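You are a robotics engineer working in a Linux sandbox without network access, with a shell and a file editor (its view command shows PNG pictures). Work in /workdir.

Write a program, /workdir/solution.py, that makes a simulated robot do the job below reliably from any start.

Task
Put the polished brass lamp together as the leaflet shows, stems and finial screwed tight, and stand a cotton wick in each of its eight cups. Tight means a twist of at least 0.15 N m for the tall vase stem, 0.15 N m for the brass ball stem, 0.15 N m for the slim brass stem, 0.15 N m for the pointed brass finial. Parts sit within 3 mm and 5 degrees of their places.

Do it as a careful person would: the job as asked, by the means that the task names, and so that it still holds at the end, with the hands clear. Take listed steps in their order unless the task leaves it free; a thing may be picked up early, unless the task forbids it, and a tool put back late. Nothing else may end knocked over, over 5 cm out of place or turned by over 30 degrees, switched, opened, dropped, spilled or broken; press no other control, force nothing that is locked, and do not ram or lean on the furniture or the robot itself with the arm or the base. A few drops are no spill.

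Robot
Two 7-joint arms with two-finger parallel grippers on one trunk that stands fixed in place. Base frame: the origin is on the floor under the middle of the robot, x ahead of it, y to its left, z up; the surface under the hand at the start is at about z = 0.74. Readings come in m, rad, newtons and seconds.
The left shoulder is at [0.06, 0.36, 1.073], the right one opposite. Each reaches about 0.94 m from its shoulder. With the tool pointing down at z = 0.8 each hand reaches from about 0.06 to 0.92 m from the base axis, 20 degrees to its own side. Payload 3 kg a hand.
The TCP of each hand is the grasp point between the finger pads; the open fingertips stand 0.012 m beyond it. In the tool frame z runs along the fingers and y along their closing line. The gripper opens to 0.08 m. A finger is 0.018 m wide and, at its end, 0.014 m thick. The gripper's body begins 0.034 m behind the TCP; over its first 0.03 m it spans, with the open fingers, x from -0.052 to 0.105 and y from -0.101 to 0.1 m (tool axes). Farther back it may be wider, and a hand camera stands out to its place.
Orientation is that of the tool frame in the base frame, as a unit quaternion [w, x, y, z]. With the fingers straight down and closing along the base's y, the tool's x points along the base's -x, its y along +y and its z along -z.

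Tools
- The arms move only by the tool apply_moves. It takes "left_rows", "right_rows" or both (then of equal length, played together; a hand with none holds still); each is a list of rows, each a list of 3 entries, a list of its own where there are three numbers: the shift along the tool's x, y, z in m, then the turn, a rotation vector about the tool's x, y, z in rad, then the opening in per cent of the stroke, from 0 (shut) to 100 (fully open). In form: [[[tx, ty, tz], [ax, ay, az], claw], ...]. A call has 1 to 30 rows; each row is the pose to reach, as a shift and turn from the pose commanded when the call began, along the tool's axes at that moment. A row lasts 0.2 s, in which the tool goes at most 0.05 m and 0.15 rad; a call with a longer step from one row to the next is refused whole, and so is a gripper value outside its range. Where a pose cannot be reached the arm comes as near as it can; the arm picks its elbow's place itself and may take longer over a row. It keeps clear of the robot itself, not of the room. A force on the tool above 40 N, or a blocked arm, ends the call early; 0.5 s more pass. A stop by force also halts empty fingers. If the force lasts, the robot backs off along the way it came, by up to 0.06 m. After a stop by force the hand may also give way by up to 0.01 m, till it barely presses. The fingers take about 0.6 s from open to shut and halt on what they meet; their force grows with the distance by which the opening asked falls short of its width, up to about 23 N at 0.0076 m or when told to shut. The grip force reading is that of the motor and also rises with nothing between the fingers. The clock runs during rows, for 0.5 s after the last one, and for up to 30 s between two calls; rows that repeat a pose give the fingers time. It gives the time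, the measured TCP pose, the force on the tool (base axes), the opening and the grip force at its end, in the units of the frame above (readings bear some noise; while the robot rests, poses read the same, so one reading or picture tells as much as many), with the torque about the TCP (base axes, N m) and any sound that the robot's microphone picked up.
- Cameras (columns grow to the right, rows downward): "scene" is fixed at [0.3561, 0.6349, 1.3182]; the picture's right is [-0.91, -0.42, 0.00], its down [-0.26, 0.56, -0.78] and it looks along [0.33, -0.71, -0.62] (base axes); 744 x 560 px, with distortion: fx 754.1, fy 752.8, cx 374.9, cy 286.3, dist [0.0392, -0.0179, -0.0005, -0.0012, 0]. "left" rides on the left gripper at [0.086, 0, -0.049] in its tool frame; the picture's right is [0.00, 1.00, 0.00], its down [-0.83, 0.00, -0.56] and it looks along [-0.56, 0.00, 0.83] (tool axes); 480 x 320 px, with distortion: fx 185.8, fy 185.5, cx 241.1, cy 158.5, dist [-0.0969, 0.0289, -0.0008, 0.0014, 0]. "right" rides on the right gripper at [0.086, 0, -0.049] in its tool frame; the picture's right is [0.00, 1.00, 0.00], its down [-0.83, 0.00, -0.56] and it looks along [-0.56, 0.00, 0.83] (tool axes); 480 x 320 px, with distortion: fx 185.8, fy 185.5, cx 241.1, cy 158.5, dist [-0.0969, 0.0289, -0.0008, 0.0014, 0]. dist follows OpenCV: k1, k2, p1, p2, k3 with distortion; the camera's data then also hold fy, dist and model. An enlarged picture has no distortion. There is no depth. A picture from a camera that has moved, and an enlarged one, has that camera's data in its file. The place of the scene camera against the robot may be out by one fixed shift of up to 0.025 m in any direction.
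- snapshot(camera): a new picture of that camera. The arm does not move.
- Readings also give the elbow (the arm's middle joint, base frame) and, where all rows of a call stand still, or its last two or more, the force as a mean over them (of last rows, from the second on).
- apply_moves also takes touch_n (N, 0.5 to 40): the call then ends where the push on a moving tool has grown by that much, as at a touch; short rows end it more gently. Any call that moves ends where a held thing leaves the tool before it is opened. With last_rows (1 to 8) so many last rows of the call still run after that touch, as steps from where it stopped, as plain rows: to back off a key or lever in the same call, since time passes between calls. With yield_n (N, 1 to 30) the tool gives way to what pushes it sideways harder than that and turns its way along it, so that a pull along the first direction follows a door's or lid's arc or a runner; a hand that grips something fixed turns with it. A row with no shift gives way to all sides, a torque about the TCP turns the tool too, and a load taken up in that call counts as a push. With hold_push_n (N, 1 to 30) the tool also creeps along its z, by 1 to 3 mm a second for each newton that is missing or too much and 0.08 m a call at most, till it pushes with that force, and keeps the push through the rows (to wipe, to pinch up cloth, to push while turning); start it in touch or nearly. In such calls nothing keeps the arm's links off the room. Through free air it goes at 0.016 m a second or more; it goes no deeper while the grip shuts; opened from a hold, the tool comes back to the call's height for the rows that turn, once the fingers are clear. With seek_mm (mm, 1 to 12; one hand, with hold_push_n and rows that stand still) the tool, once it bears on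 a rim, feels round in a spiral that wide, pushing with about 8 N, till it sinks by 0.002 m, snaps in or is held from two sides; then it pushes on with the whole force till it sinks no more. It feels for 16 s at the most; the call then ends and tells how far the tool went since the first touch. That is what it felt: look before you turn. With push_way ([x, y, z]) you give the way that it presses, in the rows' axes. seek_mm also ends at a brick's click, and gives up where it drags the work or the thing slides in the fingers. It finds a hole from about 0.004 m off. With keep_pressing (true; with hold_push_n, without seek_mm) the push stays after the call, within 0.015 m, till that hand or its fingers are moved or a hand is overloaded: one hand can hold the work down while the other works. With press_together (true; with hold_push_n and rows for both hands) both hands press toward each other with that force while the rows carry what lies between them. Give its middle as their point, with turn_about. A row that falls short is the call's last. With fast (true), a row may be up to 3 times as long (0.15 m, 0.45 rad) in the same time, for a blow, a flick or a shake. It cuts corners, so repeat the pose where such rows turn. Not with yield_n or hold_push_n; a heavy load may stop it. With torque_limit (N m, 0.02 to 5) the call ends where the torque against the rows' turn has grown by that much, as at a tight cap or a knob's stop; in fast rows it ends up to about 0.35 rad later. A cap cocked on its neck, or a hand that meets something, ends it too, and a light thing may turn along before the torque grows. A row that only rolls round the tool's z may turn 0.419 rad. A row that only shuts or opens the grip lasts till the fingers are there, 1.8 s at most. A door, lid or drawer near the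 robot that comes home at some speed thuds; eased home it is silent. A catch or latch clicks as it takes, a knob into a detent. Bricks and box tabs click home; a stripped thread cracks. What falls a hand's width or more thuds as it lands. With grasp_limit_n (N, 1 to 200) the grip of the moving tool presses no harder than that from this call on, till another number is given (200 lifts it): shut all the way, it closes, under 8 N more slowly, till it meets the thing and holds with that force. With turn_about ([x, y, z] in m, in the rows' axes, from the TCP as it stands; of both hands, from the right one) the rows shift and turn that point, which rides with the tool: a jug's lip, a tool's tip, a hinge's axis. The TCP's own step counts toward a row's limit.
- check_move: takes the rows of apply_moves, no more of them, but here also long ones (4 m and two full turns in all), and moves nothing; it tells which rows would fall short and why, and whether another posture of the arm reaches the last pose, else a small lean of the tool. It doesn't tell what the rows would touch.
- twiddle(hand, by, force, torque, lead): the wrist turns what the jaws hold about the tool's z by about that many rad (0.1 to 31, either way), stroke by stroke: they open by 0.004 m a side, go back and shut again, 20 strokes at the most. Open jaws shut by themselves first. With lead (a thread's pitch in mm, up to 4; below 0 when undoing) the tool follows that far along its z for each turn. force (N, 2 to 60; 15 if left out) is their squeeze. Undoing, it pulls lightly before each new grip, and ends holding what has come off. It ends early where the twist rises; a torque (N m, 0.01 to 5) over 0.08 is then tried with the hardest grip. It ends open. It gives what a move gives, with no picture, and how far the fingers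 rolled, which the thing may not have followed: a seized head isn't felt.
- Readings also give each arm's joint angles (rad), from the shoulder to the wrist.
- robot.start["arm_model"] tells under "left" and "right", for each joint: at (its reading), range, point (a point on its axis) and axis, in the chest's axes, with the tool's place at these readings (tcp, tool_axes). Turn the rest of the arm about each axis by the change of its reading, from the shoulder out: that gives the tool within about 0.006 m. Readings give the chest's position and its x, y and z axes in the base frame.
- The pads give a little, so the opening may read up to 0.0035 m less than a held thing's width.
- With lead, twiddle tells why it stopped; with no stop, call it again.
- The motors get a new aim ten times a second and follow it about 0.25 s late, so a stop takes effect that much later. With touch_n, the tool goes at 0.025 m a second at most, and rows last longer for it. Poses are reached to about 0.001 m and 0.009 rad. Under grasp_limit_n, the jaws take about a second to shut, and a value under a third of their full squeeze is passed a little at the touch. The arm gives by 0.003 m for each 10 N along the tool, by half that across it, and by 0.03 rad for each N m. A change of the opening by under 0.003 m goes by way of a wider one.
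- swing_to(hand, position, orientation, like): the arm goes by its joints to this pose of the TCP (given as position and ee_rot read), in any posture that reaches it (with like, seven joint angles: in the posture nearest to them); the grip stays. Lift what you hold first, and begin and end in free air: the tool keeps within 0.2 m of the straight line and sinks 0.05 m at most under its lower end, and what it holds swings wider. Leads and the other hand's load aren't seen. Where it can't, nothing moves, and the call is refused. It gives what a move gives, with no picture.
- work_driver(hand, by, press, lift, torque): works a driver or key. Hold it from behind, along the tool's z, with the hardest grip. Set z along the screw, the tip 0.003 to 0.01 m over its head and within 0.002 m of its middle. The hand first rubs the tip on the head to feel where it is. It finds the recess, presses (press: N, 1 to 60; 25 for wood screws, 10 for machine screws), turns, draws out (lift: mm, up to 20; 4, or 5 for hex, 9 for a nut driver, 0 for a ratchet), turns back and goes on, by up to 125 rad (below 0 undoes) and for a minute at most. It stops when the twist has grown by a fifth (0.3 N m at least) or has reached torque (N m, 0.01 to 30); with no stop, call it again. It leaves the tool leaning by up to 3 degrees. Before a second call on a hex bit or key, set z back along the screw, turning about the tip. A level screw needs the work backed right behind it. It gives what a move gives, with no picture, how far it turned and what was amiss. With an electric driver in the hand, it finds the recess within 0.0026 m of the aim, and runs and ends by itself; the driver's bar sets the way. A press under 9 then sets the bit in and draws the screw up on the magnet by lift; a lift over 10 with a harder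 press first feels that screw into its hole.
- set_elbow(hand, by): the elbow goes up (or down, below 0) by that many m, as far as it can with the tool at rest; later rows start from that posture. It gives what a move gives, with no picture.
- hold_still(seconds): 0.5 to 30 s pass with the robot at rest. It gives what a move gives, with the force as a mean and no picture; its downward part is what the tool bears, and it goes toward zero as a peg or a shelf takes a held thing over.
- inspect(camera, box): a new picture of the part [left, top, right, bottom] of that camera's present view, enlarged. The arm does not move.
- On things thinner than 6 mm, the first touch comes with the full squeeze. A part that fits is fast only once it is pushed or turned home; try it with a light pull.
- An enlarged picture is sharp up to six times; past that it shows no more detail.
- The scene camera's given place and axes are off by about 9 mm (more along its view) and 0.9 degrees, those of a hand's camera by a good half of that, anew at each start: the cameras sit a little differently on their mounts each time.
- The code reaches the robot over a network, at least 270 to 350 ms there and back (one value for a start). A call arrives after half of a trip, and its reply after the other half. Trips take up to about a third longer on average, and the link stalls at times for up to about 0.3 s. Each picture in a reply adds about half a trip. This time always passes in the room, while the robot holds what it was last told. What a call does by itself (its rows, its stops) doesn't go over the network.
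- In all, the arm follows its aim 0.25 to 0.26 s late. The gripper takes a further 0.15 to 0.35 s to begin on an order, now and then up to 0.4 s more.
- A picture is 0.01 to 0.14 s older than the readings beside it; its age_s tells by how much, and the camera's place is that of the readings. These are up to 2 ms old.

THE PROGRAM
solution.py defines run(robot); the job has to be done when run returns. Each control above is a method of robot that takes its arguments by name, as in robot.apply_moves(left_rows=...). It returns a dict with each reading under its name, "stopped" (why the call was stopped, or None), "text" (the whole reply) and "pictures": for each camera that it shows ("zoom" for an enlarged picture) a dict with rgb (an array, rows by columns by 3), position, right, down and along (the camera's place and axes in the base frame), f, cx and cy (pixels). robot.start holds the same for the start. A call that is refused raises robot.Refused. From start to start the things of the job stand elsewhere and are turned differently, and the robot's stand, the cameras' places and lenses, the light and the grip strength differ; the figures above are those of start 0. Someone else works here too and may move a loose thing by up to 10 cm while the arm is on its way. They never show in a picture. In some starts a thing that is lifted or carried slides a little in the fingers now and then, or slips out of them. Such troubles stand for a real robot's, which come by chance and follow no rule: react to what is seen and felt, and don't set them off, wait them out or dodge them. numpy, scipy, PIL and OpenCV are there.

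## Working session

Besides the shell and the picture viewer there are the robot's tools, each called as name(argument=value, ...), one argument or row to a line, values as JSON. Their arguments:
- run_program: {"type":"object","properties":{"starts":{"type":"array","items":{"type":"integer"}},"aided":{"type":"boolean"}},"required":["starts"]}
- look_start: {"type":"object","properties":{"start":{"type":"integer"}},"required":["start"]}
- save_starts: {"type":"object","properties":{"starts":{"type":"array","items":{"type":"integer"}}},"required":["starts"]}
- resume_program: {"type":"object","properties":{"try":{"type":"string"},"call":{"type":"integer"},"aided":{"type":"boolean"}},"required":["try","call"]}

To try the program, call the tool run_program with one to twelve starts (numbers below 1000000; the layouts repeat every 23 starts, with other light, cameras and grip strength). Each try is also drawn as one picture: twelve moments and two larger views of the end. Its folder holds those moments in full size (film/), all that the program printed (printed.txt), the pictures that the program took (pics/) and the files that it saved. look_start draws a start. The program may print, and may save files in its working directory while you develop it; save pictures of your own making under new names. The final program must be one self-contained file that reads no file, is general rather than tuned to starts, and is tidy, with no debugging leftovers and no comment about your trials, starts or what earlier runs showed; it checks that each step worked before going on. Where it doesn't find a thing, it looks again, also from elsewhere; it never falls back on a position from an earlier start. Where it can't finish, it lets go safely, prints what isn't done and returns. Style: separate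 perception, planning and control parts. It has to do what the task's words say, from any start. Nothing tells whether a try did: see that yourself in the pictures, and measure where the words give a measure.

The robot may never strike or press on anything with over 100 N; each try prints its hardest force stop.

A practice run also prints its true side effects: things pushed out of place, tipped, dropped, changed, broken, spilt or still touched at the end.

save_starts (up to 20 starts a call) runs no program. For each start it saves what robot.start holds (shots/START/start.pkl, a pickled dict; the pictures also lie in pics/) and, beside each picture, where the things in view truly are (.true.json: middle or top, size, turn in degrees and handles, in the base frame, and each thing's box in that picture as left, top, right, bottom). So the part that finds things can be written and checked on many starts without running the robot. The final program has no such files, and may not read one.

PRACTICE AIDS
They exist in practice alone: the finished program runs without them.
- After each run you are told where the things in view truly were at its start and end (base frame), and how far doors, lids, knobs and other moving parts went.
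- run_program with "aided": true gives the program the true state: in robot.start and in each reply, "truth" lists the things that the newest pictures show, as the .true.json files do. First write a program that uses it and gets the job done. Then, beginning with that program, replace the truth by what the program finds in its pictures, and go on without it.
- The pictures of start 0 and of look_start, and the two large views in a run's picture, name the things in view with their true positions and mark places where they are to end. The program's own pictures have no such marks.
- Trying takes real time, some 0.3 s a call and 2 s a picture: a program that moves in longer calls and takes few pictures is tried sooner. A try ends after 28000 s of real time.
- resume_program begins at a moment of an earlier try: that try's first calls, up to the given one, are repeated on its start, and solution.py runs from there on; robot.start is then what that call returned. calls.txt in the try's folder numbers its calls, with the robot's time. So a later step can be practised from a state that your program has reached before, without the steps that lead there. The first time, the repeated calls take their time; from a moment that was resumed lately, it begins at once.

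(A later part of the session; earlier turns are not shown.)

```bash
cd /workdir && cat src/h_arm.py src/i_space.py; cat dev/f1.py dev/x21.py
```

```text
# --------------------------------------------------------------------------
# Planning
# --------------------------------------------------------------------------

FULL_OPENING = 0.08
MAX_ROWS = 30
FINGERS_DOWN = np.diag([-1.0, 1.0, -1.0])
EYE = np.array([0.086, 0.0, -0.049])


def hand_axes(yaw, pitch=0.0, roll=0.0):
    """Tool axes. At no yaw the camera is on the robot's side. A pitch above 0 lowers the camera, a roll one finger."""
    return turn(UP * yaw) @ turn([roll, 0, 0]) @ turn([0, -pitch, 0]) @ FINGERS_DOWN


def stacked(poses):
    return np.array([pose.at for pose in poses]), np.array([pose.axes for pose in poses])


def ball_box(corner, opposite, radius, slack):
    """Fill a box (mm) with balls. Each row is a centre, a radius and the room that the ball wants round it."""
    spans = []
    for low, high in zip(np.minimum(corner, opposite), np.maximum(corner, opposite)):
        inner = max(high - low - 2 * radius, 0)
        spans.append((low + high) / 2 + np.linspace(-inner / 2, inner / 2, int(np.ceil(inner / radius / 1.2)) + 1))
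    return np.array([(*centre, radius, slack) for centre in itertools.product(*spans)]) * MM


@cache
def finger_balls(opening):
    half = opening / 2 / MM
    boxes = [ball_box((-9, side * half, -10), (9, side * (half + 14), 12), 6, 2) for side in (-1, 1)]
    boxes += [ball_box((-11, side * (half + 2), -38), (11, side * (half + 26), -10), 10, 2) for side in (-1, 1)]
    return np.concatenate(boxes)


def load_balls(part, held):
    """Balls round a part that the hand holds at this pose."""
    radius = min(part.radius, 0.02)
    ring = [(part.radius - radius) * np.array([np.cos(angle), np.sin(angle), 0])
            for angle in np.linspace(0, 2 * np.pi, 1 + int(np.ceil((part.radius - radius) / 0.004)))]
    centres = np.array([point + UP * height for point in ring for height in np.arange(0.008, part.height, 0.02)])
    return np.c_[held.outward(centres), np.full((len(centres), 2), (radius, 0.0))]


GRIPPER_BALLS = np.concatenate([
    ball_box((-22, -101, -56), (22, 101, -34.5), 11, 4),
    ball_box((-31, -103, -122), (31, 103, -45), 31, 4),
    ball_box((-53, -19, -88), (-28, 19, -45), 10, 4),
    ball_box((95, 0, -67), (95, 0, -67), 25, 4),
    ball_box((68, 0, -79), (68, 0, -79), 9, 4),
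    ball_box((52, 0, -87), (52, 0, -87), 9, 4),
    ball_box((-42, -98, -168), (42, -40, -112), 28, 5),
    ball_box((0, 0, -310), (0, 0, -100), 48, 6)])


class Arm:
    """The geometry of one arm: what it reaches, and where its links then lie."""

    UPPER, FORE = 0.3266, 0.3928
    FOREARM = np.array([(share, aside, 0.057, 0.01) for share in (0.0, 0.15, 0.3, 0.45) for aside in (-0.065, 0, 0.065)]
                       + [(share, 0, 0.075, 0.01) for share in (0.6, 0.8, 1.0)])

    def __init__(self, side):
        self.side = side
        self.sign = 1 if side == "left" else -1
        self.shoulder = np.array([0.06, 0.36 * self.sign, 1.073])
        self.rest = Pose(np.array([0.38, 0.44 * self.sign, 1.1]), hand_axes(0))

    def joints(self, at, axes):
        """The wrist, the elbow and the axis of the wrist's bend at these tool poses, with the elbow up."""
        along = axes[:, :, 2]
        flange = at - 0.207 * along
        forearm = unit(flange - self.shoulder)
        lateral = unit(np.cross(UP, forearm))
        for _ in range(3):
            hinge = np.cross(forearm, along)
            hinge = unit(hinge * np.sign((hinge * lateral).sum(1, keepdims=True)) + 0.05 * lateral)
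            wrist = flange + 0.088 * unit(np.cross(hinge, along))
            span = np.linalg.norm(wrist - self.shoulder, axis=1, keepdims=True)
            way = (wrist - self.shoulder) / span
            out = np.clip((self.UPPER ** 2 - self.FORE ** 2 + span ** 2) / (2 * span), -self.UPPER, self.UPPER)
            elbow = self.shoulder + out * way + np.sqrt(self.UPPER ** 2 - out ** 2) * unit(UP - way * way[:, 2:])
            forearm = unit(wrist - elbow)
        return wrist, elbow, hinge

    def posture(self, poses):
        """How far the arm is stretched at these tool poses, and how far its wrist is bent and rolled."""
        at, axes = stacked(poses)
        wrist, elbow, hinge = self.joints(at, axes)
        forearm, along = unit(wrist - elbow), axes[:, :, 2]
        bend = np.arctan2((np.cross(forearm, along) * hinge).sum(1), (forearm * along).sum(1))
        roll = np.arctan2((axes[:, :, 0] * hinge).sum(1), (axes[:, :, 1] * hinge).sum(1))
        return np.linalg.norm(wrist - self.shoulder, axis=1), bend, wrap(0.785 * self.sign - roll)

    def ease(self, poses):
        """How far within its limits the arm is at these tool poses, as a length. Below 0 is out of reach."""
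        span, bend, roll = self.posture(poses)
        return np.min([0.6 * (0.713 - span), span - 0.225, 0.1 * (2.7 - abs(roll)), 0.03 * (bend + 0.2),
                       [pose.at[1] * self.sign + 0.18 for pose in poses]], axis=0)

    def flips(self, poses):
        """Tell whether the wrist would have to spin round on its way through these poses."""
        return abs(np.diff(self.posture(poses)[2])).max() > 0.45

    def link_balls(self, at, axes):
        """Centres of balls along the forearm, for these tool poses."""
        wrist, elbow, hinge = self.joints(at, axes)
        return wrist[:, None] + self.FOREARM[:, :1] * (elbow - wrist)[:, None] + self.FOREARM[:, 1:2] * hinge[:, None]

    def bearing(self, point):
        return np.arctan2(*(point - self.shoulder)[1::-1])

    def yaw_and_lean(self, pose):
        """Split a tool pose's turn into a yaw within the wrist's range and a lean."""
        level = Pose(pose.at, pose.axes @ FINGERS_DOWN)
        rough = self.bearing(pose.at) - 0.785 * self.sign + self.posture([pose])[2][0]
        yaw = rough + wrap(level.yaw - rough)
        return yaw, Rotation.from_matrix(turn(-UP * yaw) @ level.axes).as_rotvec()

    def turning(self, start, goal):
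        """The yaw and the lean of one tool pose, and how they change on the way to another."""
        (yaw, lean), (last_yaw, last_lean) = self.yaw_and_lean(start), self.yaw_and_lean(goal)
        swing = last_yaw - yaw
        return yaw, lean, wrap(swing) if abs(wrap(swing)) < 0.8 else swing, last_lean - lean

    def between(self, start, goal, shares):
        """Poses at these shares of the way from one tool pose to another."""
        yaw, lean, swing, tip = self.turning(start, goal)
        shares = np.reshape(shares, (-1, 1))
        axes = turn(UP * (yaw + shares * swing)) @ turn(lean + shares * tip) @ FINGERS_DOWN
        return [Pose(*pair) for pair in zip(start.at + shares * (goal.at - start.at), axes)]

    def steps(self, start, goal, pace):
        """How many rows a move takes."""
        _, lean, swing, tip = self.turning(start, goal)
        most_lean = np.linalg.norm([lean, lean + tip], axis=1).max()
        angle = np.hypot(swing, np.linalg.norm(tip) + 0.4 * abs(swing) * most_lean)
        return int(np.ceil(max(np.linalg.norm(goal.at - start.at) / pace, angle / 0.135, 1)))

    def legs(self, start, goal, pace):
        """Rows for a straight move that eases in and out, as lists short enough for one call each."""
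        count = self.steps(start, goal, pace)
        if count > MAX_ROWS - 6:
            middle = self.between(start, goal, 0.5)[0]
            return self.legs(start, middle, pace) + self.legs(middle, goal, pace)
        speeds = np.r_[0.5, np.ones(count - 1), 0.45, 0.15]
        return [self.between(start, goal, np.cumsum(speeds) / speeds.sum())]


FAR = 0.13


class NoWay(Trouble):
    """There is no free way to a pose."""


@cache
def envelope(part):
    """Distances from all that a part sweeps when it is spun, by height and radius, a millimetre to a cell."""
    free = np.ones((int((part.height + 2 * FAR) / MM), int((part.radius + FAR) / MM)), np.uint8)
    for solid in part.solids:
        offset = np.hypot(*solid.at[:2])
        outline = np.r_[solid.outline, solid.outline * (-1, 1)] + (offset, solid.at[2] + FAR)
        if offset:
            outline = cv2.convexHull(np.r_[outline, outline + (SPOUT, 0)].astype(np.float32))[:, 0]
        cv2.fillPoly(free, [np.round(outline / MM).astype(np.int32)], 0)
    return (ndimage.distance_transform_edt(free) - ndimage.distance_transform_edt(1 - free)).astype(np.float32) * MM


def distance_from(things, points):
    """How far each point is from the nearest of these things, up to FAR."""
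    nearest = np.full(points.shape[:-1], FAR)
    for thing in things:
        table = envelope(thing.part)
        near = ((points - thing.middle) ** 2).sum(-1) < (np.hypot(thing.part.radius, thing.part.height / 2) + FAR) ** 2
        if near.any():
            local = thing.pose.inward(points[near])
            rows = np.clip((local[:, 2] + FAR) / MM + 0.5, 0, len(table) - 1).astype(int)
            columns = np.minimum(np.hypot(local[:, 0], local[:, 1]) / MM + 0.5, table.shape[1] - 1).astype(int)
            nearest[near] = np.minimum(nearest[near], table[rows, columns])
    return nearest


class Clutter:
    """All that stands on the table and is no part of the lamp: leaflets, and a map of heights for the rest."""

    TALLEST = 0.29

    def __init__(self, heights=None, rough=None, boards=()):
        self.heights = np.full(area_grid(CELL, 0).shape[:2], self.TALLEST) if heights is None else heights
        self.boards = boards
        self.open_table = ndimage.distance_transform_edt(self.heights == 0 if rough is None else ~rough) * CELL
        levels = np.arange(0, self.heights.max() + FAR, CELL)
        free = (levels > self.heights[..., None]) | (self.heights[..., None] == 0)
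        self.field = ((ndimage.distance_transform_edt(free) - 0.5) * CELL).astype(np.float32)

    @classmethod
    def mapped(cls, points, brightness, things):
        """Make the map from points on edges, and from the table's brightness, which gives away flat things."""
        grid = area_grid(CELL, TABLE_Z)
        keep, bright = points[:, 2] > TABLE_Z + 4 * MM, brightness > 0.25
        for thing in things:
            keep &= ((apart(points, thing.pose.at) > thing.part.radius + 0.017)
                     | (points[:, 2] > TABLE_Z + thing.part.height + 0.022))
            if thing.part is not WICK:
                bright &= apart(grid, thing.pose.at) > thing.part.radius + 0.01
        boards = find_boards(points[keep])
        for board in boards:
            keep &= ~board.holds(points)
        points = points[keep]
        points = points[cKDTree(points).query_ball_point(points, 0.012, return_length=True) >= 18]
        heights = np.zeros(grid.shape[:2])
        cells = np.minimum(np.round((points[:, :2] - AREA[0]) / CELL), np.array(heights.shape) - 1).astype(int)
        np.maximum.at(heights, tuple(cells.T), points[:, 2] - TABLE_Z)
        rough = (heights > 0) | ndimage.binary_opening(bright, np.ones((7, 7)))
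        rough = ndimage.binary_fill_holes(ndimage.binary_closing(rough, iterations=3) | rough)
        for board in boards:
            rough |= board.distance(grid) < CELL / 2
        heights = ndimage.grey_closing(heights, size=(3, 3))
        return cls(heights * (heights > 0.016), rough, boards)

    def distance(self, points):
        cells = (points - (*AREA[0], TABLE_Z)) / CELL
        inside = np.clip(cells, 0, np.array(self.field.shape) - 1)
        within = ndimage.map_coordinates(self.field, inside.reshape(-1, 3).T, order=1).reshape(points.shape[:-1])
        return np.min([within + np.linalg.norm(cells - inside, axis=-1) * CELL]
                      + [board.distance(points) for board in self.boards], axis=0)

    def bare_within(self, points):
        """How far from these points the table is bare."""
        cells = (points[..., :2] - AREA[0]) / CELL
        return ndimage.map_coordinates(self.open_table, cells.reshape(-1, 2).T, order=1).reshape(points.shape[:-1])

    def ground(self, point):
        """Where a thing stands at this point. What covers the table there is taken to be a tray."""
        return on_table(point) + UP * 4 * MM * (self.bare_within(point) < MM)


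@dataclass
class Space:
    """What a hand has to keep clear of.

    Snug things are those that the fingers work on: they may come close. The give is how much of its usual room the
    hand may do without beside the clutter.
    """

    clutter: Clutter
    things: list
    snug: tuple = ()
    give: float = 0.0

    def distance(self, points):
        return np.minimum(self.clutter.distance(points) + self.give, distance_from(self.things, points))

    def room(self, arm, poses, opening, load=None):
        """The room to spare round the arm at each of these tool poses. Below 0 won't do."""
        at, axes = stacked(poses)
        fingers = finger_balls(round(opening, 3))
        balls = np.concatenate([GRIPPER_BALLS, fingers] + ([] if load is None else [load]))
        centres = np.concatenate([arm.link_balls(at, axes), at[:, None] + balls[:, :3] @ axes.swapaxes(1, 2)], axis=1)
        radii, slack = np.concatenate([arm.FOREARM[:, 2:], balls[:, 3:]]).T
        room = (self.distance(centres) - radii - slack).min(1)
        body = len(arm.FOREARM) + len(GRIPPER_BALLS)
        above = centres[..., 2] - TABLE_Z - radii - slack
        near = np.minimum((distance_from(self.snug, centres[:, :body]) - radii[:body] - 0.5 * MM).min(1),
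                          above[:, body:body + len(fingers)].min(1) + MM)
        return np.min([room, above[:, :body].min(1), np.where(near < 0, near, FAR)], axis=0)

    def sight_room(self, eyes, point):
        """How far the lines of sight from these eyes to a point stay from all that is in the way."""
        return self.distance(np.linspace(point + unit(eyes - point) * 0.015, eyes, 40)).min(0)

    def sees(self, eye, thing):
        others = [other for other in self.things if other is not thing]
        return float(replace(self, things=others).sight_room(eye, thing.middle))

    def route(self, arm, start, goal, opening, load=None):
        """Tool poses that lead from one pose to another, short and with room to spare."""
        least = min(0.0, *self.room(arm, [start, goal], opening, load) - 3 * MM)
        tightest = min(0.0, *arm.ease([start, goal])) - 5 * MM
        nodes = [start, goal, arm.rest]
        nodes += [end.shifted(UP * lift) for end in (start, goal) for lift in (0.06, 0.14, 0.26)]
        nodes += [end.shifted(UP * lift - end.axes[:, 2] * back) for end in (start, goal) if end.axes[2, 2] > -0.95
                  for back in (0.07, 0.16) for lift in (0.0, 0.1)]
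        for pose in (start, goal, arm.between(start, goal, 0.5)[0]):
            inward = unit(on_table(arm.rest.at) - on_table(pose.at))
            nodes += [Pose(on_table(pose.at) + inward * pull + UP * (height - TABLE_Z), pose.axes)
                      for pull in (0.08, 0.22) for height in (max(start.at[2], goal.at[2]), 1.06, 1.18)]
        usable = (arm.ease(nodes) >= tightest) & (self.room(arm, nodes, opening, load) >= least)
        nodes = list(itertools.compress(nodes, usable))
        at, axes = stacked(nodes)
        costs = (np.linalg.norm(at[:, None] - at, axis=-1) + 0.03 * np.linalg.norm(axes[:, None] - axes, axis=(2, 3))
                 + 0.04)
        checked = set()
        while True:
            total, before = dijkstra(costs, indices=0, return_predecessors=True)
            if total[1] == np.inf:
                raise NoWay(f"the {arm.side} arm finds no free way")
            path = [1]
            while path[0]:
                path.insert(0, before[path[0]])
            legs = [leg for leg in itertools.pairwise(path) if leg not in checked]
            if not legs:
                return [nodes[i] for i in path[1:]]
            for one, other in legs:
                checked.add((one, other))
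                poses = arm.between(nodes[one], nodes[other],
                                    np.linspace(0, 1, arm.steps(nodes[one], nodes[other], 0.015) + 1))
                room = self.room(arm, poses, opening, load) if arm.ease(poses).min() >= tightest else np.array([-1.0])
                straight_up = apart(at[one], at[other]) < MM and np.allclose(axes[one], axes[other])
                costs[one, other] += (np.inf if room.min() < least else
                                      0.0 if straight_up else 20 * max(0.025 - room.min(), 0) + arm.flips(poses))
exec(open('/workdir/dev/lib.py').read())
import time
CASES=[('023_start2',172,WICK),('023_start2',207,BALL),('023_start5',332,VASE),('023_start5',366,SLIM),('023_start5',410,BALL),('023_start8',203,FINIAL),('023_start8',348,BALL)]
if __name__=='__main__':
  ims=[]
  for run,n,part in CASES:
    job=checkpoint(run,n); b=job.bench; t=next(t for t in b.loose if t.part is part and t.fallen)
    src,holds=b.ways_to_lift(t)
    print(run,part.name,t.pose.at,t.pose.axes[:,2],[(round(h.pitch,2),round(h.width*1e3)) for h in holds],'blockers',[(o.part.name) for o in b.blockers(t)])
    im=benchmap(b).copy(); H,W=b.clutter.heights.shape
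    px=lambda p:(int((W-.5-(p[1]-AREA[0,1])/.005)*3)-30,int((H-.5-(p[0]-AREA[0,0])/.005)*3))
    cv2.line(im,px(t.ends[0]),px(t.ends[1]),(255,0,0),2); ims.append(im[:,100:-100])
  sheet(ims,3)


# dev: drop parts on purpose, to practise finding them and standing them up
def _settle(job):
    for _ in range(8):
        try:
            while job.lost or any(h.load for h in job.hands.values()) or [t for t in job.bench.loose if t.fallen and t not in job.vetted]:
                if job.lost or any(h.load for h in job.hands.values()): job.step()
                else:
                    job.bench_mark=1; _saving_only(job)
                    job.vet(next(t for t in job.bench.loose if t.fallen and t not in job.vetted))
            return
        except Hopeless: raise
        except (Trouble, job.robot.Refused) as t: job.recover(t)
def _saving_only(job):
    global _step
    keep=_step; _step=lambda j:0; _saving_step(job); _step=keep
def run(robot):
    import os
    rng=np.random.default_rng(int(os.getcwd().split('start')[-1]))
    job=Job(robot); job.scout.survey(); b=job.bench; job.choose_site(); job.destination=None; out=[]
    for k in rng.permutation(len(DROPS)):
        part=DROPS[k]
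        opts=[(g.cost+rng.uniform(0,.5),t,g) for t in b.loose if t.part is part and not t.fallen for g in [find_grasp(part,b.spot_of(t))] if g and abs(g.hold.pitch)<.5]
        if not opts: continue
        _,thing,grasp=min(opts,key=lambda o:o[0]); w=job.worker(grasp.arm); hand=w.hand
        try:
            w.take(thing,grasp)
            a=rng.uniform(0,6.28); R=turn(np.array([np.cos(a),np.sin(a),0])*rng.uniform(*TILT))
            hand.move(Pose(hand.aim.at,R@hand.aim.axes))
            hand.load=None; thing.pose=upright(*on_table(thing.middle),thing.pose.yaw); hand.grip(.08)
            log('DROP',part.name,thing.pose.at)
            job.recover(Lost(thing,'%d dev drop'%k))
        except Trouble as t: job.recover(t)
        n=robot.n
        try: _settle(job)
        except Hopeless as t: log('HOPELESS',t)
        bad=[(t['name'],t['centre'],t['tilt']) for t in robot.truth if t['name'] in _NAMES and t['tilt']>8]
        log('AFTER',part.name,'calls',robot.n-n,'missing',[p.name for p in b.missing],'fallen',[t.part.name for t in b.loose if t.fallen],'truth',bad)
        out.append((part.name[:4],len(b.missing),sum(t.fallen for t in b.loose),len(bad)))
        job.tries.clear()
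    job.stand_clear(); print(out)
_NAMES=('brass lamp foot','brass bell collar','flat brass ring','five-cup oil dish','three-cup oil dish','cotton wick','tall vase stem','brass ball stem','slim brass stem','pointed brass finial')
DROPS=[BALL,VASE,SLIM,FINIAL,WICK]; TILT=(.3,.6)
```

```bash
cd /workdir && sed -n 1,215p src/d_find.py; cat dev/lib.py
```

```text
@dataclass
class Fingers:
    """The fingers and the palm of a gripper, as far as they hide things from its camera."""

    tool: Pose
    opening: float
    margin: float = 2.5 * MM

    def hides(self, points, eye):
        half = self.opening / 2
        boxes = [((-0.035, -0.1, -0.07), (0.024, 0.1, -0.036))]
        for side in (-1, 1):
            boxes.append(((-0.009, side * half, -0.012), (0.009, side * (half + 0.014), 0.012)))
            boxes.append(((-0.011, side * (half + 0.002), -0.04), (0.011, side * (half + 0.026), -0.01)))
        origin = self.tool.inward(eye)
        ways = self.tool.inward(points) - origin
        inverse = 1 / np.where(abs(ways) < 1e-9, 1e-9, ways)
        hidden = np.zeros(points.shape[:-1], bool)
        for corners in boxes:
            low = (np.min(corners, 0) - self.margin - origin) * inverse
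            high = (np.max(corners, 0) + self.margin - origin) * inverse
            enter, leave = np.minimum(low, high).max(-1), np.maximum(low, high).min(-1)
            hidden |= (enter < leave) & (enter < 1) & (leave > 0)
        return hidden


class Cover:
    """Things that hide the table in one picture."""

    def __init__(self, view, things):
        self.view = view
        mask = np.zeros(view.size[::-1], np.uint8)
        for thing in things:
            mask |= thing.model.silhouette(view)
        self.mask = cv2.dilate(mask, np.ones((3, 3), np.uint8))

    def hides(self, points, _eye):
        return sample(self.mask, self.view.project(points)) > 0


@dataclass(eq=False)
class Thing:
    """A part, and where it was last seen."""

    part: Part
    pose: Pose

    @property
    def model(self):
        return Model(self.part.solids, self.pose)

    @property
    def middle(self):
        return self.pose.outward(UP * self.part.height / 2)

    @property
    def ends(self):
        return self.pose.outward(np.outer((0, self.part.height), UP))

    @property
    def fallen(self):
        return self.pose.tilt > 0.3

    def floor_of(self, cup):
        return self.pose.outward(self.part.cups[cup])


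AREA = np.array([[0.24, -0.70], [1.12, 0.70]])
CELL = 5 * MM


def area_grid(cell, height):
    """Points over the whole work area, one to a cell."""
    x, y = np.meshgrid(*(np.arange(low, high, cell) for low, high in AREA.T), indexing="ij")
    return np.dstack([x, y, np.full_like(x, height)])


def vote(views, images, points):
    """Average what the pictures hold at these points. Steep and near views count most."""
    total, weight = np.zeros(points.shape[:-1]), np.full(points.shape[:-1], 1e-6)
    for view, image in zip(views, images):
        rays = view.pose.at - points
        share = view.shows(points) * unit(rays)[..., 2] ** 2
        total += share * sample(image, view.project(points))
        weight += share
    return total / np.maximum(weight, 0.6)


def match_silhouette(model, view, reach):
    """Slide a model's silhouette over the picture's brass. Gives the best fit (up to 1) and the level shift there."""
    shape = model.silhouette(view)
    left, top, width, height = cv2.boundingRect(shape)
    if width < 3 or height < 3:
        return 0.0, np.zeros(3)
    scale = view.scale(model.pose.at)
    band, slack = int(max(3, 0.007 * scale)), int(max(1, reach * scale))
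    border = band + slack
    shape = np.pad(shape[top:top + height, left:left + width], band)
    near = cv2.dilate(shape, cv2.getStructuringElement(cv2.MORPH_ELLIPSE, (2 * band + 1,) * 2)) - shape
    window = np.pad(view.brass, border, mode="edge")[top:top + height + 2 * border, left:left + width + 2 * border]
    common, stray = (cv2.matchTemplate(window, t.astype(np.float32), cv2.TM_CCORR) for t in (shape, near))
    overlap = common / (shape.sum() + stray)
    row, column = np.unravel_index(overlap.argmax(), overlap.shape)
    middle = model.pose.outward(np.mean([solid.at + UP * solid.height * 0.3 for solid in model.solids], axis=0))
    found = view.onto_level(view.project(middle) + (column - slack, row - slack), middle[2])
    return float(overlap.max()), found - middle


def postures(part, spot, fallen):
    """The poses that a part may have on this spot: a dish in all its turns, and lying down if it may have fallen."""
    yaws = np.linspace(0, 2 * np.pi / len(part.cups), 9)[:-1] if part.cups else [0.0]
    poses = [upright(*spot, yaw) for yaw in yaws]
    if fallen and part.balance:
        poses += [part.lying(spot, heading) for heading in np.arange(16) * np.pi / 8]
    return poses


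def best_match(part, poses, views, reach):
    """Match a brass part to pictures, near each of these poses. Gives the best fit and the pose that goes with it."""
    results = []
    for pose in poses:
        overlaps, shifts = zip(*(match_silhouette(Model(part.solids, pose), view, reach) for view in views))
        results.append((np.mean(overlaps), pose.shifted(np.median(shifts, axis=0))))
    return max(results, key=lambda result: result[0])


def in_sight(view, point, border=18):
    """How much of what is round a point the view shows, from 0 to 1."""
    around = point + np.array([[0, 0, 0], [0, 0, 0.05], [0.02, 0, 0], [-0.02, 0, 0], [0, 0.02, 0], [0, -0.02, 0]])
    return view.shows(around, border).mean()


def clearest(views, point, count, border=18):
    """Of the views that show most of what is round this point, those that show it largest."""
    shares = [in_sight(view, point, border) for view in views]
    showing = [view for view, share in zip(views, shares) if share >= max(*shares, 0.3)]
    return sorted(showing, key=lambda view: np.linalg.norm(view.pose.at - point))[:count]


def brass_spots(views):
    """Places on the table where the pictures agree that something of brass stands, and the areas there."""
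    cell = 4 * MM
    grid = area_grid(cell, TABLE_Z + 8 * MM)
    agreed = vote(views, [view.brass for view in views], grid)
    labels, count = ndimage.label(ndimage.binary_opening(agreed > 0.72, np.ones((3, 3))))
    spots = [on_table(grid[labels == label].mean(0)) for label in range(1, count + 1)]
    return list(zip(spots, np.bincount(labels.ravel())[1:] * cell ** 2))


def guess_brass(views, parts, fallen=False):
    """For each brass spot, list the things that it may be, each with how well it fits, the best first."""
    guesses = []
    for spot, area in brass_spots(views):
        chosen, options = clearest(views, spot, 5), []
        for part in parts:
            if chosen and 0.2 < area / (np.pi * part.solids[0].radius ** 2) < (8 if fallen else 4):
                poses = postures(part, spot, fallen)
                matches = [best_match(part, group, chosen, 0.025) for group in ([poses] if part.cups else zip(poses))]
                options += [(overlap, Thing(part, pose)) for overlap, pose in matches]
        options = sorted((option for option in options if option[0] > 0.35), key=lambda option: -option[0])
        if options:
            guesses.append(options)
    return guesses


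def share_out(guesses, least):
    """Give each part to one spot at most, so that all fit best together. Gives the fits and the things."""
    parts = list(dict.fromkeys(thing.part for options in guesses for _, thing in options))
    scores, things = np.zeros((len(guesses), len(parts))), {}
    for i, options in enumerate(guesses):
        for score, thing in sorted(options, key=lambda option: option[0]):
            pair = i, parts.index(thing.part)
            scores[pair], things[pair] = score, thing
    return [(scores[pair], things[pair]) for pair in zip(*linear_sum_assignment(-scores)) if scores[pair] > least]


def slide_edges(model, view, reach, others=()):
    """Slide a model's limb over the picture's edges. Gives the level shift at which they match best."""
    points, normals, limb = model.edges(view, others)
    if limb.sum() < 10:
        return np.zeros(3)
    every = 1 + limb.sum() // 120
    points, normals = model.pose.outward(points[limb][::every]), normals[limb][::every]
    middle = points.mean(0)
    shrink = min(1.0, 1 / (0.8 * MM * view.scale(middle)))
    features = cv2.resize(view.features, None, fx=shrink, fy=shrink, interpolation=cv2.INTER_AREA)
    slack = int(reach * view.scale(middle) * shrink) + 1
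    slopes = np.pad(slopes_of(features), [(slack + 1,) * 2] * 2 + [(0, 0)] * 2)
    corners = ((view.project(points) + 0.5) * shrink + 1).astype(int)
    score = sum(squareness(slopes[row:row + 2 * slack + 1, column:column + 2 * slack + 1], normal, 0.02)
                for (column, row), normal in zip(corners, normals.astype(np.float32)))
    row, column = np.unravel_index(cv2.GaussianBlur(score, (0, 0), 1).argmax(), score.shape)
    return view.onto_level(view.project(middle) + np.array([column - slack, row - slack]) / shrink, middle[2]) - middle


def looks_right(model, part, view, others=()):
    """The share of a part's surface in view that has the colour of its kind, brass or cotton."""
    rows, columns = np.nonzero(cv2.erode(model.silhouette(view), np.ones((5, 5), np.uint8)))
    every = 1 + len(rows) // 300
    pixels = np.c_[columns[::every], rows[::every]].astype(float)
    if len(pixels) < 5:
        return 0.0
    depth = np.linalg.norm(model.pose.outward(UP * part.height / 2) - view.pose.at)
    points = view.pose.at + view.rays(pixels) * depth
    seen = view.shows(points)
    for other in others:
        seen &= ~other.hides(points, view.pose.at)
    brass = sample(view.brass, pixels[seen])
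    if part is WICK:
        paleness = view.colours().min(-1)
        pale = sample(paleness, pixels[seen]) > min(0.9 * np.quantile(paleness, 0.3), 50)
        return float(((1 - brass) * pale).sum() / max(seen.sum(), 5))
    return float(brass.sum() / max(seen.sum(), 5))
import sys,pickle,glob,os
for f in sorted(glob.glob('/workdir/src/*.py')): exec(compile(open(f).read(),f,'exec'))
from PIL import Image,ImageDraw
np.set_printoptions(precision=4,suppress=True,linewidth=160)
BYNAME={'brass lamp foot':FOOT,'brass bell collar':COLLAR,'flat brass ring':RING,'five-cup oil dish':DISH5,'three-cup oil dish':DISH3,'cotton wick':WICK,'tall vase stem':VASE,'brass ball stem':BALL,'slim brass stem':SLIM,'pointed brass finial':FINIAL}
def tpose(t): return upright(t['centre'][0],t['centre'][1],t['foot_top_z'][0],np.radians(t['yaw']))
def overlay(view,models,k=1,col=(0,255,255)):
    im=cv2.resize(view.rgb,None,fx=k,fy=k,interpolation=cv2.INTER_CUBIC) if k!=1 else view.rgb.copy()
    for m in models:
        p,n,l=m.edges(view,[o for o in models if o is not m]); px=(view.project(m.pose.outward(p))+.5)*k-.5
        for q,li in zip(px,l): cv2.circle(im,tuple(np.round(q*8).astype(int)),6,col if li else (255,0,255),-1,cv2.LINE_AA,3)
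    return im
def sheet(ims,nc=3,name='sheet',labels=None):
    h=max(i.shape[0] for i in ims); w=max(i.shape[1] for i in ims)
    S=Image.new('RGB',(w*nc,h*((len(ims)+nc-1)//nc)))
    for k,i in enumerate(ims):
        if i.ndim==2: i=np.dstack([np.clip(i*255,0,255).astype(np.uint8)]*3)
        a=Image.fromarray(i)
        if labels: ImageDraw.Draw(a).text((3,3),str(labels[k]),fill=(0,255,0))
        S.paste(a,(k%nc*w,k//nc*h))
    S.save(f'/workdir/tmp/{name}.png')
def load9(s):
    S=pickle.load(open(f'/workdir/runs/009_start{s}/shots.pkl','rb'))
    cams={c:Camera() for c in SIDES}
    for x in S[1:]:
        st=x["st"];c=x["cam"];q=st[c+"_ee_rot"]
        x["view"]=View(x["pic"],cams[c],[Fingers(Pose(np.array(st[c+"_position"]),Rotation.from_quat(q[1:]+q[:1]).as_matrix()),0.08,0.006)])
    for c in SIDES:
        px=np.concatenate([x['pic']['rgb'][:150,100:380].reshape(-1,3) for x in S[1:] if x['cam']==c and x['tag']=='survey']).astype(float)
        px=px[(px.sum(1)>90)&(px.sum(1)<400)]
        g=np.median(px/px.mean(1,keepdims=True),0); cams[c].grey=g.astype(np.float32)
    return S[0]['truth'],S[1:],cams
def records(run):
    d=(glob.glob(f"/workdir/runs/{run}") or sorted(glob.glob(f"/workdir/runs/{run}*")))[-1]; f=open(d+'/rec.pkl','rb'); out=[]
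    while True:
        try: out.append(pickle.load(f))
        except (EOFError,pickle.UnpicklingError): return out
def unpack(r):
    if isinstance(r,dict) and r.get('pictures'): r=dict(r,pictures={k:dict(p,rgb=cv2.imdecode(p['rgb'],1)) for k,p in r['pictures'].items()})
    return r
def rviews(run,cams=None):
    cams=cams or {c:Camera() for c in SIDES}; rd={}; out=[]
    for n,(name,kw,r,tag) in enumerate(records(run)):
        if isinstance(r,str): continue
        rd.update({k:v for k,v in r.items() if k!='pictures'})
        if name in('snapshot','inspect') and kw['camera']!='scene':
            c=kw['camera']; q=rd[c+'_ee_rot']; tool=Pose(np.array(rd[c+'_position']),Rotation.from_quat(q[1:]+q[:1]).as_matrix())
            v=View(list(unpack(r)['pictures'].values())[0],cams[c],[Fingers(tool,rd[c+'_grip_width']+.002)])
            v.tag,v.n,v.side,v.tool,v.truth=tag,n,c,tool,r.get('truth'); out.append(v)
    return out,cams
def cal9(s):
    T,S,cams=load9(s)
    th={t['name']:Thing(BYNAME[t['name']],tpose(t)) for t in T if 'wick' not in t['name']}
    sg=[(x['view'],th[x['tag'].split(' ',1)[1]]) for x in S if x['tag'].startswith(('zoom','cal')) and 'wick' not in x['tag']]
    return T,S,cams,th,calibrate(sg,.74)
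def topview(P,tb=.74,k=2.):
    im=np.zeros((int(880/k),int(1400/k),3),np.uint8); P=P[np.argsort(P[:,2])]
    h=np.clip((P[:,2]-tb)/.32,0,1); c=cv2.applyColorMap((h*255).astype(np.uint8)[:,None],cv2.COLORMAP_TURBO)[:,0,::-1]
    r=np.clip(((1.12-P[:,0])*1000/k).astype(int),0,im.shape[0]-1); q=np.clip(((.7-P[:,1])*1000/k).astype(int),0,im.shape[1]-1)
    im[r,q]=c
    return im
class Replay:
    class Refused(Exception): pass
    def __init__(s,run):
        s.R=records(run); s.start=unpack(s.R[0][2]); s.n=0; s.truth=s.start.get('truth'); s.tag=''
    def __getattr__(s,name):
        if name.startswith('_'): raise AttributeError(name)
        def call(**kw):
            s.n+=1
            if s.n>=len(s.R): raise EOFError('replay ended')
            n,k,r,_=s.R[s.n]
            if n!=name: raise EOFError(f'replay diverged at {s.n}: {n} vs {name}')
            if isinstance(r,str): raise s.Refused(r)
            return unpack(r)
        return call
def log(*a): pass
PN={p.name:p for p in BRASS_PARTS+(WICK,)}
def part_named(n): return PN[n]
import copyreg; copyreg.pickle(Part,lambda p:(part_named,(p.name,)))
def keepof(s): return pickle.load(open(f'/workdir/tmp/k{s}.pkl','rb'))
def note(*a): pass
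import io,zlib
class Loader(pickle.Unpickler):
    def persistent_load(s,p):
        k,n=p
        return {'class':lambda:globals()[n],'part':lambda:PN[n],'arm':lambda:ARMS[n],'robot':lambda:globals().get('ROBOT'),'none':lambda:None}[k]()
def checkpoint(run,n=None):
    d=sorted(glob.glob(f"/workdir/runs/{run}"))[-1]; ns=sorted(int(f.split('/ck')[-1][:-2]) for f in glob.glob(d+'/ck*.z'))
    n=ns[0] if n is None else ns[n] if n<0 else n
    job=Loader(io.BytesIO(zlib.decompress(open(f'{d}/ck{n}.z','rb').read()))).load(); c=job.bench.clutter; c.__init__(c.heights,c.open_table==0,getattr(c,'boards',())); return job
def benchmap(b,k=3,site=None):
    h=b.clutter.heights; im=cv2.applyColorMap((np.clip(h/.3,0,1)*255).astype(np.uint8),cv2.COLORMAP_TURBO)[...,::-1].copy(); im[h==0]=40; im[(h==0)&(b.clutter.open_table==0)]=110
    im=cv2.resize(im[::-1,::-1],None,fx=k,fy=k,interpolation=cv2.INTER_NEAREST); H,W=h.shape
    px=lambda p:(int((W-.5-(p[1]-AREA[0,1])/.005)*k),int((H-.5-(p[0]-AREA[0,0])/.005)*k))
    for t in b.loose+b.lamp.parts[:1]: cv2.circle(im,px(t.pose.at),int(t.part.radius/.005*k),(255,255,255) if t.part is WICK else (255,200,0),-1 if t.part is WICK else 1)
    for a in ARMS.values(): cv2.circle(im,px(a.shoulder),int(.79/.005*k),(0,120,0),1)
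    if site is not None: cv2.circle(im,px(site),int(.068/.005*k),(255,0,255),1)
    return im[:,int(10*k):-int(10*k)]
```

```bash
cd /workdir && time python dev/f1.py; cat dev/hook.py; sed -n 215,360p src/d_find.py
```

```text
023_start2 cotton wick [ 0.6131 -0.2675  0.7497] [ 0.77   -0.6379 -0.0132] [] blockers ['ball stem']
023_start2 ball stem [0.7536 0.0152 0.7682] [-0.0742 -0.9438 -0.3222] [] blockers []
023_start5 tall vase stem [ 0.6609 -0.3396  0.7609] [-0.9352 -0.3419 -0.0916] [] blockers []
023_start5 slim stem [0.7876 0.3046 0.7537] [-0.6909 -0.7229  0.0106] [] blockers ['five-cup dish']
023_start5 ball stem [ 0.5074 -0.1446  0.7684] [-0.0371  0.943  -0.3308] [(1.57, 43), (-1.57, 43), (1.57, 43), (-1.57, 43)] blockers ['cotton wick']
023_start8 finial [0.6111 0.0788 0.7586] [ 0.5821 -0.7987 -0.1526] [(1.57, 30), (1.57, 30), (1.4, 30), (1.4, 30), (1.25, 30), (-1.57, 30), (-1.57, 30), (1.25, 30)] blockers ['cotton wick']
023_start8 ball stem [ 0.507  -0.3918  0.7699] [ 0.1569 -0.9023 -0.4015] [] blockers []

# ---- dev hook ----
import pickle as _pk, time as _tm, traceback as _tb, os as _os, io as _io, zlib as _zl
_LOG=open('log.txt','w'); _REC=open('rec.pkl','wb')
def log(*a):
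    print(*a,file=_LOG); _LOG.flush()
def _fmt(a):
    if isinstance(a,Thing): return a.part.name.replace(' ','_')+str((a.pose.at*1000).round(1))
    if isinstance(a,Pose): return 'P'+str((a.at*1000).round(1))+str(np.degrees(Rotation.from_matrix(a.axes if a.axes[2,2]>0 else FINGERS_DOWN@a.axes).as_rotvec()).round(1))
    if isinstance(a,np.ndarray): return str((a*1000).round(2))
    if isinstance(a,float): return '%.4g'%a
    return str(a)
def note(*a): log('>',*map(_fmt,a))
np.set_printoptions(suppress=True)
def _pack(r):
    r=dict(r)
    if r.get('pictures'): r['pictures']={k:dict(p,rgb=cv2.imencode('.png',p['rgb'],[cv2.IMWRITE_PNG_COMPRESSION,1])[1]) for k,p in r['pictures'].items()}
    return r
class _Rec:
    def __init__(s,robot):
        s._r=robot; s.start=robot.start; s.Refused=robot.Refused; s.n=0; s.truth=robot.start.get('truth'); s.tag=''
        _pk.dump(('start',{},_pack(robot.start),''),_REC)
    def __getattr__(s,name):
        def call(**kw):
            s.n+=1
            try: r=getattr(s._r,name)(**kw)
            except s.Refused as e:
                log(s.n,name,'REFUSED',e); _pk.dump((name,kw,str(e),s.tag),_REC); _REC.flush(); raise
            _pk.dump((name,kw,_pack(r),s.tag),_REC); _REC.flush()
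            if r.get('truth'): s.truth=r['truth']
            side=kw.get('hand') or ('left' if 'left_rows' in kw else 'right')
            o={k:v for k,v in kw.items() if not k.endswith('rows')}
            if 'time' in r and name not in('snapshot','inspect'):
                g=lambda k:r[side+'_'+k]
                ex=[l for l in r['text'].split('\n') if not l.startswith(('time','left_','right_','chest','truth')) and 'joints allow' not in l]
                log(f"#{s.n} {r['time']:.0f}s {name[:5]} {side[0]} n{len(kw.get(side+'_rows',[]))}",g('position'),'F',g('ft_force'),'w',g('grip_width'),g('grip_force'),o or '',[e[:110] for e in ex] or '')
            else: log(f"#{s.n} {name}")
            return r
        return call
class _Saver(_pk.Pickler):
    def persistent_id(s,o):
        if isinstance(o,type) and globals().get(o.__name__) is o and o.__module__==__name__: return ('class',o.__name__)
        if isinstance(o,Part): return ('part',o.name)
        if isinstance(o,Arm): return ('arm',o.side)
        if isinstance(o,_Rec): return ('robot',0)
        if isinstance(o,View): return ('none',0)
class _Loader(_pk.Unpickler):
    def persistent_load(s,p):
        k,n=p
        return {'class':lambda:globals()[n],'part':lambda:next(q for q in (*BRASS_PARTS,WICK) if q.name==n),'arm':lambda:ARMS[n],'robot':lambda:globals().get('ROBOT'),'none':lambda:None}[k]()
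def _load(path): return _Loader(_io.BytesIO(_zl.decompress(open(path,'rb').read()))).load()
_step=Job.step; _SAVED=[-1]
def _saving_step(job):
    if ROBOT.n!=_SAVED[0]:
        _SAVED[0]=ROBOT.n; b=_io.BytesIO(); c=job.bench.clutter; f=c.field; c.field=None
        _Saver(b).dump(job); c.field=f; open(f'ck{ROBOT.n}.z','wb').write(_zl.compress(b.getvalue(),1))
        log('== checkpoint',ROBOT.n,'cpu %.0f'%_tm.process_time())
    return _step(job)
Job.step=_saving_step
_recover=Job.recover; _SEEN=Counter()
def _counting(job,t):
    k=str(t)[:40]; _SEEN[k]+=1
    _recover(job,t)
    if _SEEN[k]>=(8 if 'wick' in k else 5): raise Hopeless('DEV: loop '+k)
Job.recover=_counting
def _restore(path):
    job=_load(path); c=job.bench.clutter; c.__init__(c.heights,c.open_table==0,c.boards); return job
_run=run
def run(robot):
    global ROBOT
    ROBOT=_Rec(robot); t=_tm.process_time()
    log('can read workdir',_os.path.exists('/workdir/NOTES.md'),_os.getcwd())
    try:
        if globals().get('RESUME'):
            ROBOT.n=int(RESUME.split('/ck')[-1][:-2]); j=_restore(RESUME); globals().get('TWEAK',lambda j:0)(j); j.build(); j.stand_clear(); print(j.undone())
        else: _run(ROBOT)
    except Exception:
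        log(_tb.format_exc()); print('CRASH',_tb.format_exc()[-200:])
    log('cpu',_tm.process_time()-t)
    return float(brass.sum() / max(seen.sum(), 5))


def fit_rims(model, view, reach, turns, others=()):
    """Fit a dish. A rim's two edges are easily taken for each other, so all small shifts are tried in these turns."""
    points, normals, _ = model.edges(view, others)
    if len(points) < 10:
        return model.pose, 0.0
    every = 1 + len(points) // 200
    steps = np.linspace(-reach, reach, 1 + 2 * round(reach / (0.6 * MM)))
    shifts = np.array([(x, y, 0) for x in steps for y in steps])
    shrink = min(1.0, 1 / (0.45 * MM * view.scale(model.pose.outward(points.mean(0)))))
    slopes = slopes_of(cv2.resize(view.features, None, fx=shrink, fy=shrink, interpolation=cv2.INTER_AREA))
    options = []
    for angle in turns:
        pose = nudged(model.pose, np.r_[0, 0, 0, UP * angle])
        pixels = (view.project(pose.outward(points[::every]) + shifts[:, None]) + 0.5) * shrink - 0.5
        found = sample(slopes.reshape(*slopes.shape[:2], 4), pixels).reshape(len(shifts), -1, 2, 2)
        scores = squareness(found, normals[::every], 0.01).sum(1)
        options.append((scores.max(), pose.shifted(shifts[scores.argmax()])))
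    start = Model(model.solids, max(options, key=lambda option: option[0])[1])
    return fit(start, [view], SLIDING if len(turns) > 1 else SLIDING[:2] * 0.3, 1.2 * MM, others)


def locate(thing, view, reach, others=()):
    """Find a thing that is within reach of its pose. Gives its pose and how well the picture bears it out."""
    part = thing.part
    starts = [thing.pose, thing.pose.shifted(slide_edges(thing.model, view, reach, others))]
    if part is not WICK:
        turned = postures(part, thing.pose.at, False)
        if thing.fallen:
            turned = [nudged(thing.pose, np.r_[0, 0, 0, UP * yaw], part.balance) for yaw in np.arange(-3, 4) * 0.1]
        starts.append(best_match(part, turned, [view], reach)[1])
    rocking = [np.r_[0, 0, 0, 0.15 * np.cross(UP, thing.pose.axes[:, 2])]] * int(thing.fallen)
    results = []
    for start in starts:
        pose, support = fit(Model(part.solids, start), [view], [*SLIDING, *rocking], 2.5 * MM, others, part.balance)
        results.append((pose, support, min(1.0, looks_right(Model(part.solids, pose), part, view, others) / 0.6)))
    pose, support, colour = max(results, key=lambda result: result[1] * result[2])
    if part.cups:
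        pose, support = fit_rims(Model(part.solids, pose), view, 4 * MM, np.arange(-12, 13) * 0.013, others)
    return pose, support * colour


def enough(part):
    """The least support by which a part counts as seen. A dish's model lacks the spouts, and a wick's is very plain."""
    return 0.38 if part.cups else 0.5 if part is WICK else 0.45


def triangulate(thing, views, others=()):
    """Fit a thing to pictures from several places, with its height free, and its tilt too if it has fallen."""
    ray = thing.middle - views[-1].pose.at
    tilts = (0.0, -0.2, 0.2) if thing.fallen else (0.0,)
    results = []
    for rise, tilt in itertools.product((0.0, -4 * MM, 4 * MM), tilts):
        step = np.r_[ray * rise / ray[2], unit(np.cross(UP, thing.pose.axes[:, 2])) * tilt]
        start = Model(thing.part.solids, nudged(thing.pose, step, thing.part.balance))
        results.append(fit(start, views, TUMBLING if thing.fallen else STANDING, 2 * MM, others, thing.part.balance))
        if results[-1][1] > 0.85:
            break
    pose = max(results, key=lambda result: result[1])[0]
    rise = pose.at[2] - thing.pose.at[2]
    return pose.shifted(-ray * rise / ray[2]) if abs(rise) < 2 * MM and not thing.fallen else pose


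def cup_floor(dish, cup, view, reach, others=()):
    """Where a picture shows the middle of a cup's floor."""
    pose, support = fit_rims(dish.model, view, reach, [0.0], others)
    return replace(dish, pose=pose if support > 0.4 else dish.pose).floor_of(cup)


def lean_of(thing, view, others=()):
    """How far a picture shows a thing to lean."""
    return fit(thing.model, [view], TUMBLING[[0, 1, 3, 4]], 2 * MM, others, thing.part.balance)[0].tilt


def recognise(thing, view, others=()):
    """Tell how surely an enlarged picture shows this thing about where it is thought to be, and where it is."""
    pose, support = locate(thing, view, 0.012, others)
    if thing.part is not WICK:
        support *= 0.5 + 0.8 * Trace(view, Model(thing.part.solids, pose), MM, others).detail(pose)
    return support, Thing(thing.part, pose)


def covered(place, things):
    """Tell whether one of these things stands on this place of the table."""
    return any(apart(place, thing.pose.at) < thing.part.solids[0].radius + 6 * MM
               for thing in things if thing.pose.at[2] < TABLE_Z + 0.02)


def refit_held(thing, tool, view, loose=False):
    """Fit a part that may have slid down between the fingers. Gives its pose and the support now and before.

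    A brass part may also have swung a little, and a loose hold, on a wick's thin end, may let it lean any way.
    """
    x, y, _ = tool.axes.T
    down, still = unit(y * y[2] - UP), np.zeros(3)
    pivot = np.clip(thing.pose.inward(tool.at)[2], 0, thing.part.height)
    good = 0.8 if thing.part is WICK else 0.5

    def search(turns, freedom):
        best = thing.pose, 0.0
        for rotation, slide in itertools.product(turns, (0, 4 * MM, 8 * MM, 0.014)):
            if best[1] < good:
                start = Model(thing.part.solids, nudged(thing.pose, np.r_[down * slide, rotation], pivot))
                best = max(best, fit(start, [view], freedom, 2.5 * MM, pivot=pivot), key=lambda result: result[1])
        return best

    sliding = [[*down * 2 * MM, *still], [*y * 0.3 * MM, *still]]
    pose, support = search([still], sliding)
    if support < good and (loose or thing.part is not WICK):
        swings, leans = ((0, -0.2, 0.2, -0.45, 0.45), (0, -0.3, 0.3)) if loose else ((0, -0.12, 0.12), (0,))
        swinging = [[*np.cross(y, down) * MM, *still], [*still, *y * 0.08], [*still, *x * (0.1 if loose else 0.01)]]
        swung = search([y * swing + x * lean for swing in swings for lean in leans], sliding + swinging)
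        if swung[1] > max(support + 0.1, 0.75 if loose else 0.6):
            pose, support = swung
    return pose, support, Trace(view, thing.model, MM).support(thing.pose)


def pale_spots(dish, view, others):
    """Places in a dish where a picture shows a patch that is pale and not brass, the largest first."""
    inside = cv2.erode(dish.model.silhouette(view), np.ones((3, 3), np.uint8)) > Cover(view, others).mask
    paleness = view.colours(1).min(-1)
    pale = inside & (view.brass < 0.3) & (paleness > np.quantile(paleness[inside], 0.6) if inside.any() else False)
    labels = ndimage.label(ndimage.binary_opening(pale, np.ones((3, 3))))[0]
    areas = np.bincount(labels.ravel())[1:] / view.scale(dish.pose.at) ** 2
    spots = []
    for label in np.argsort(-areas)[:3]:
        if areas[label] > (8 * MM) ** 2:
            pixel = np.argwhere(labels == label + 1).mean(0)[::-1]
            spots.append(view.onto_level(pixel, dish.pose.at[2] + 0.022) - UP * 0.01)
    return spots


def bright_table(views):
    """For each cell of the work area, the share of pictures in which it is much brighter than the table."""
    grid = area_grid(CELL, TABLE_Z)
    middle = grid[20:120, 60:220].reshape(-1, 3)
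    images = []
    for view in views:
        grey = view.colours(1).mean(2)
        table = sample(grey, view.project(middle[view.shows(middle)]))
        images.append((grey > 1.8 * np.quantile(table if len(table) else grey, 0.35) + 10).astype(np.float32))
    return vote(views, images, grid)
real	0m15.283s
user	0m14.603s
sys	0m0.843s
```

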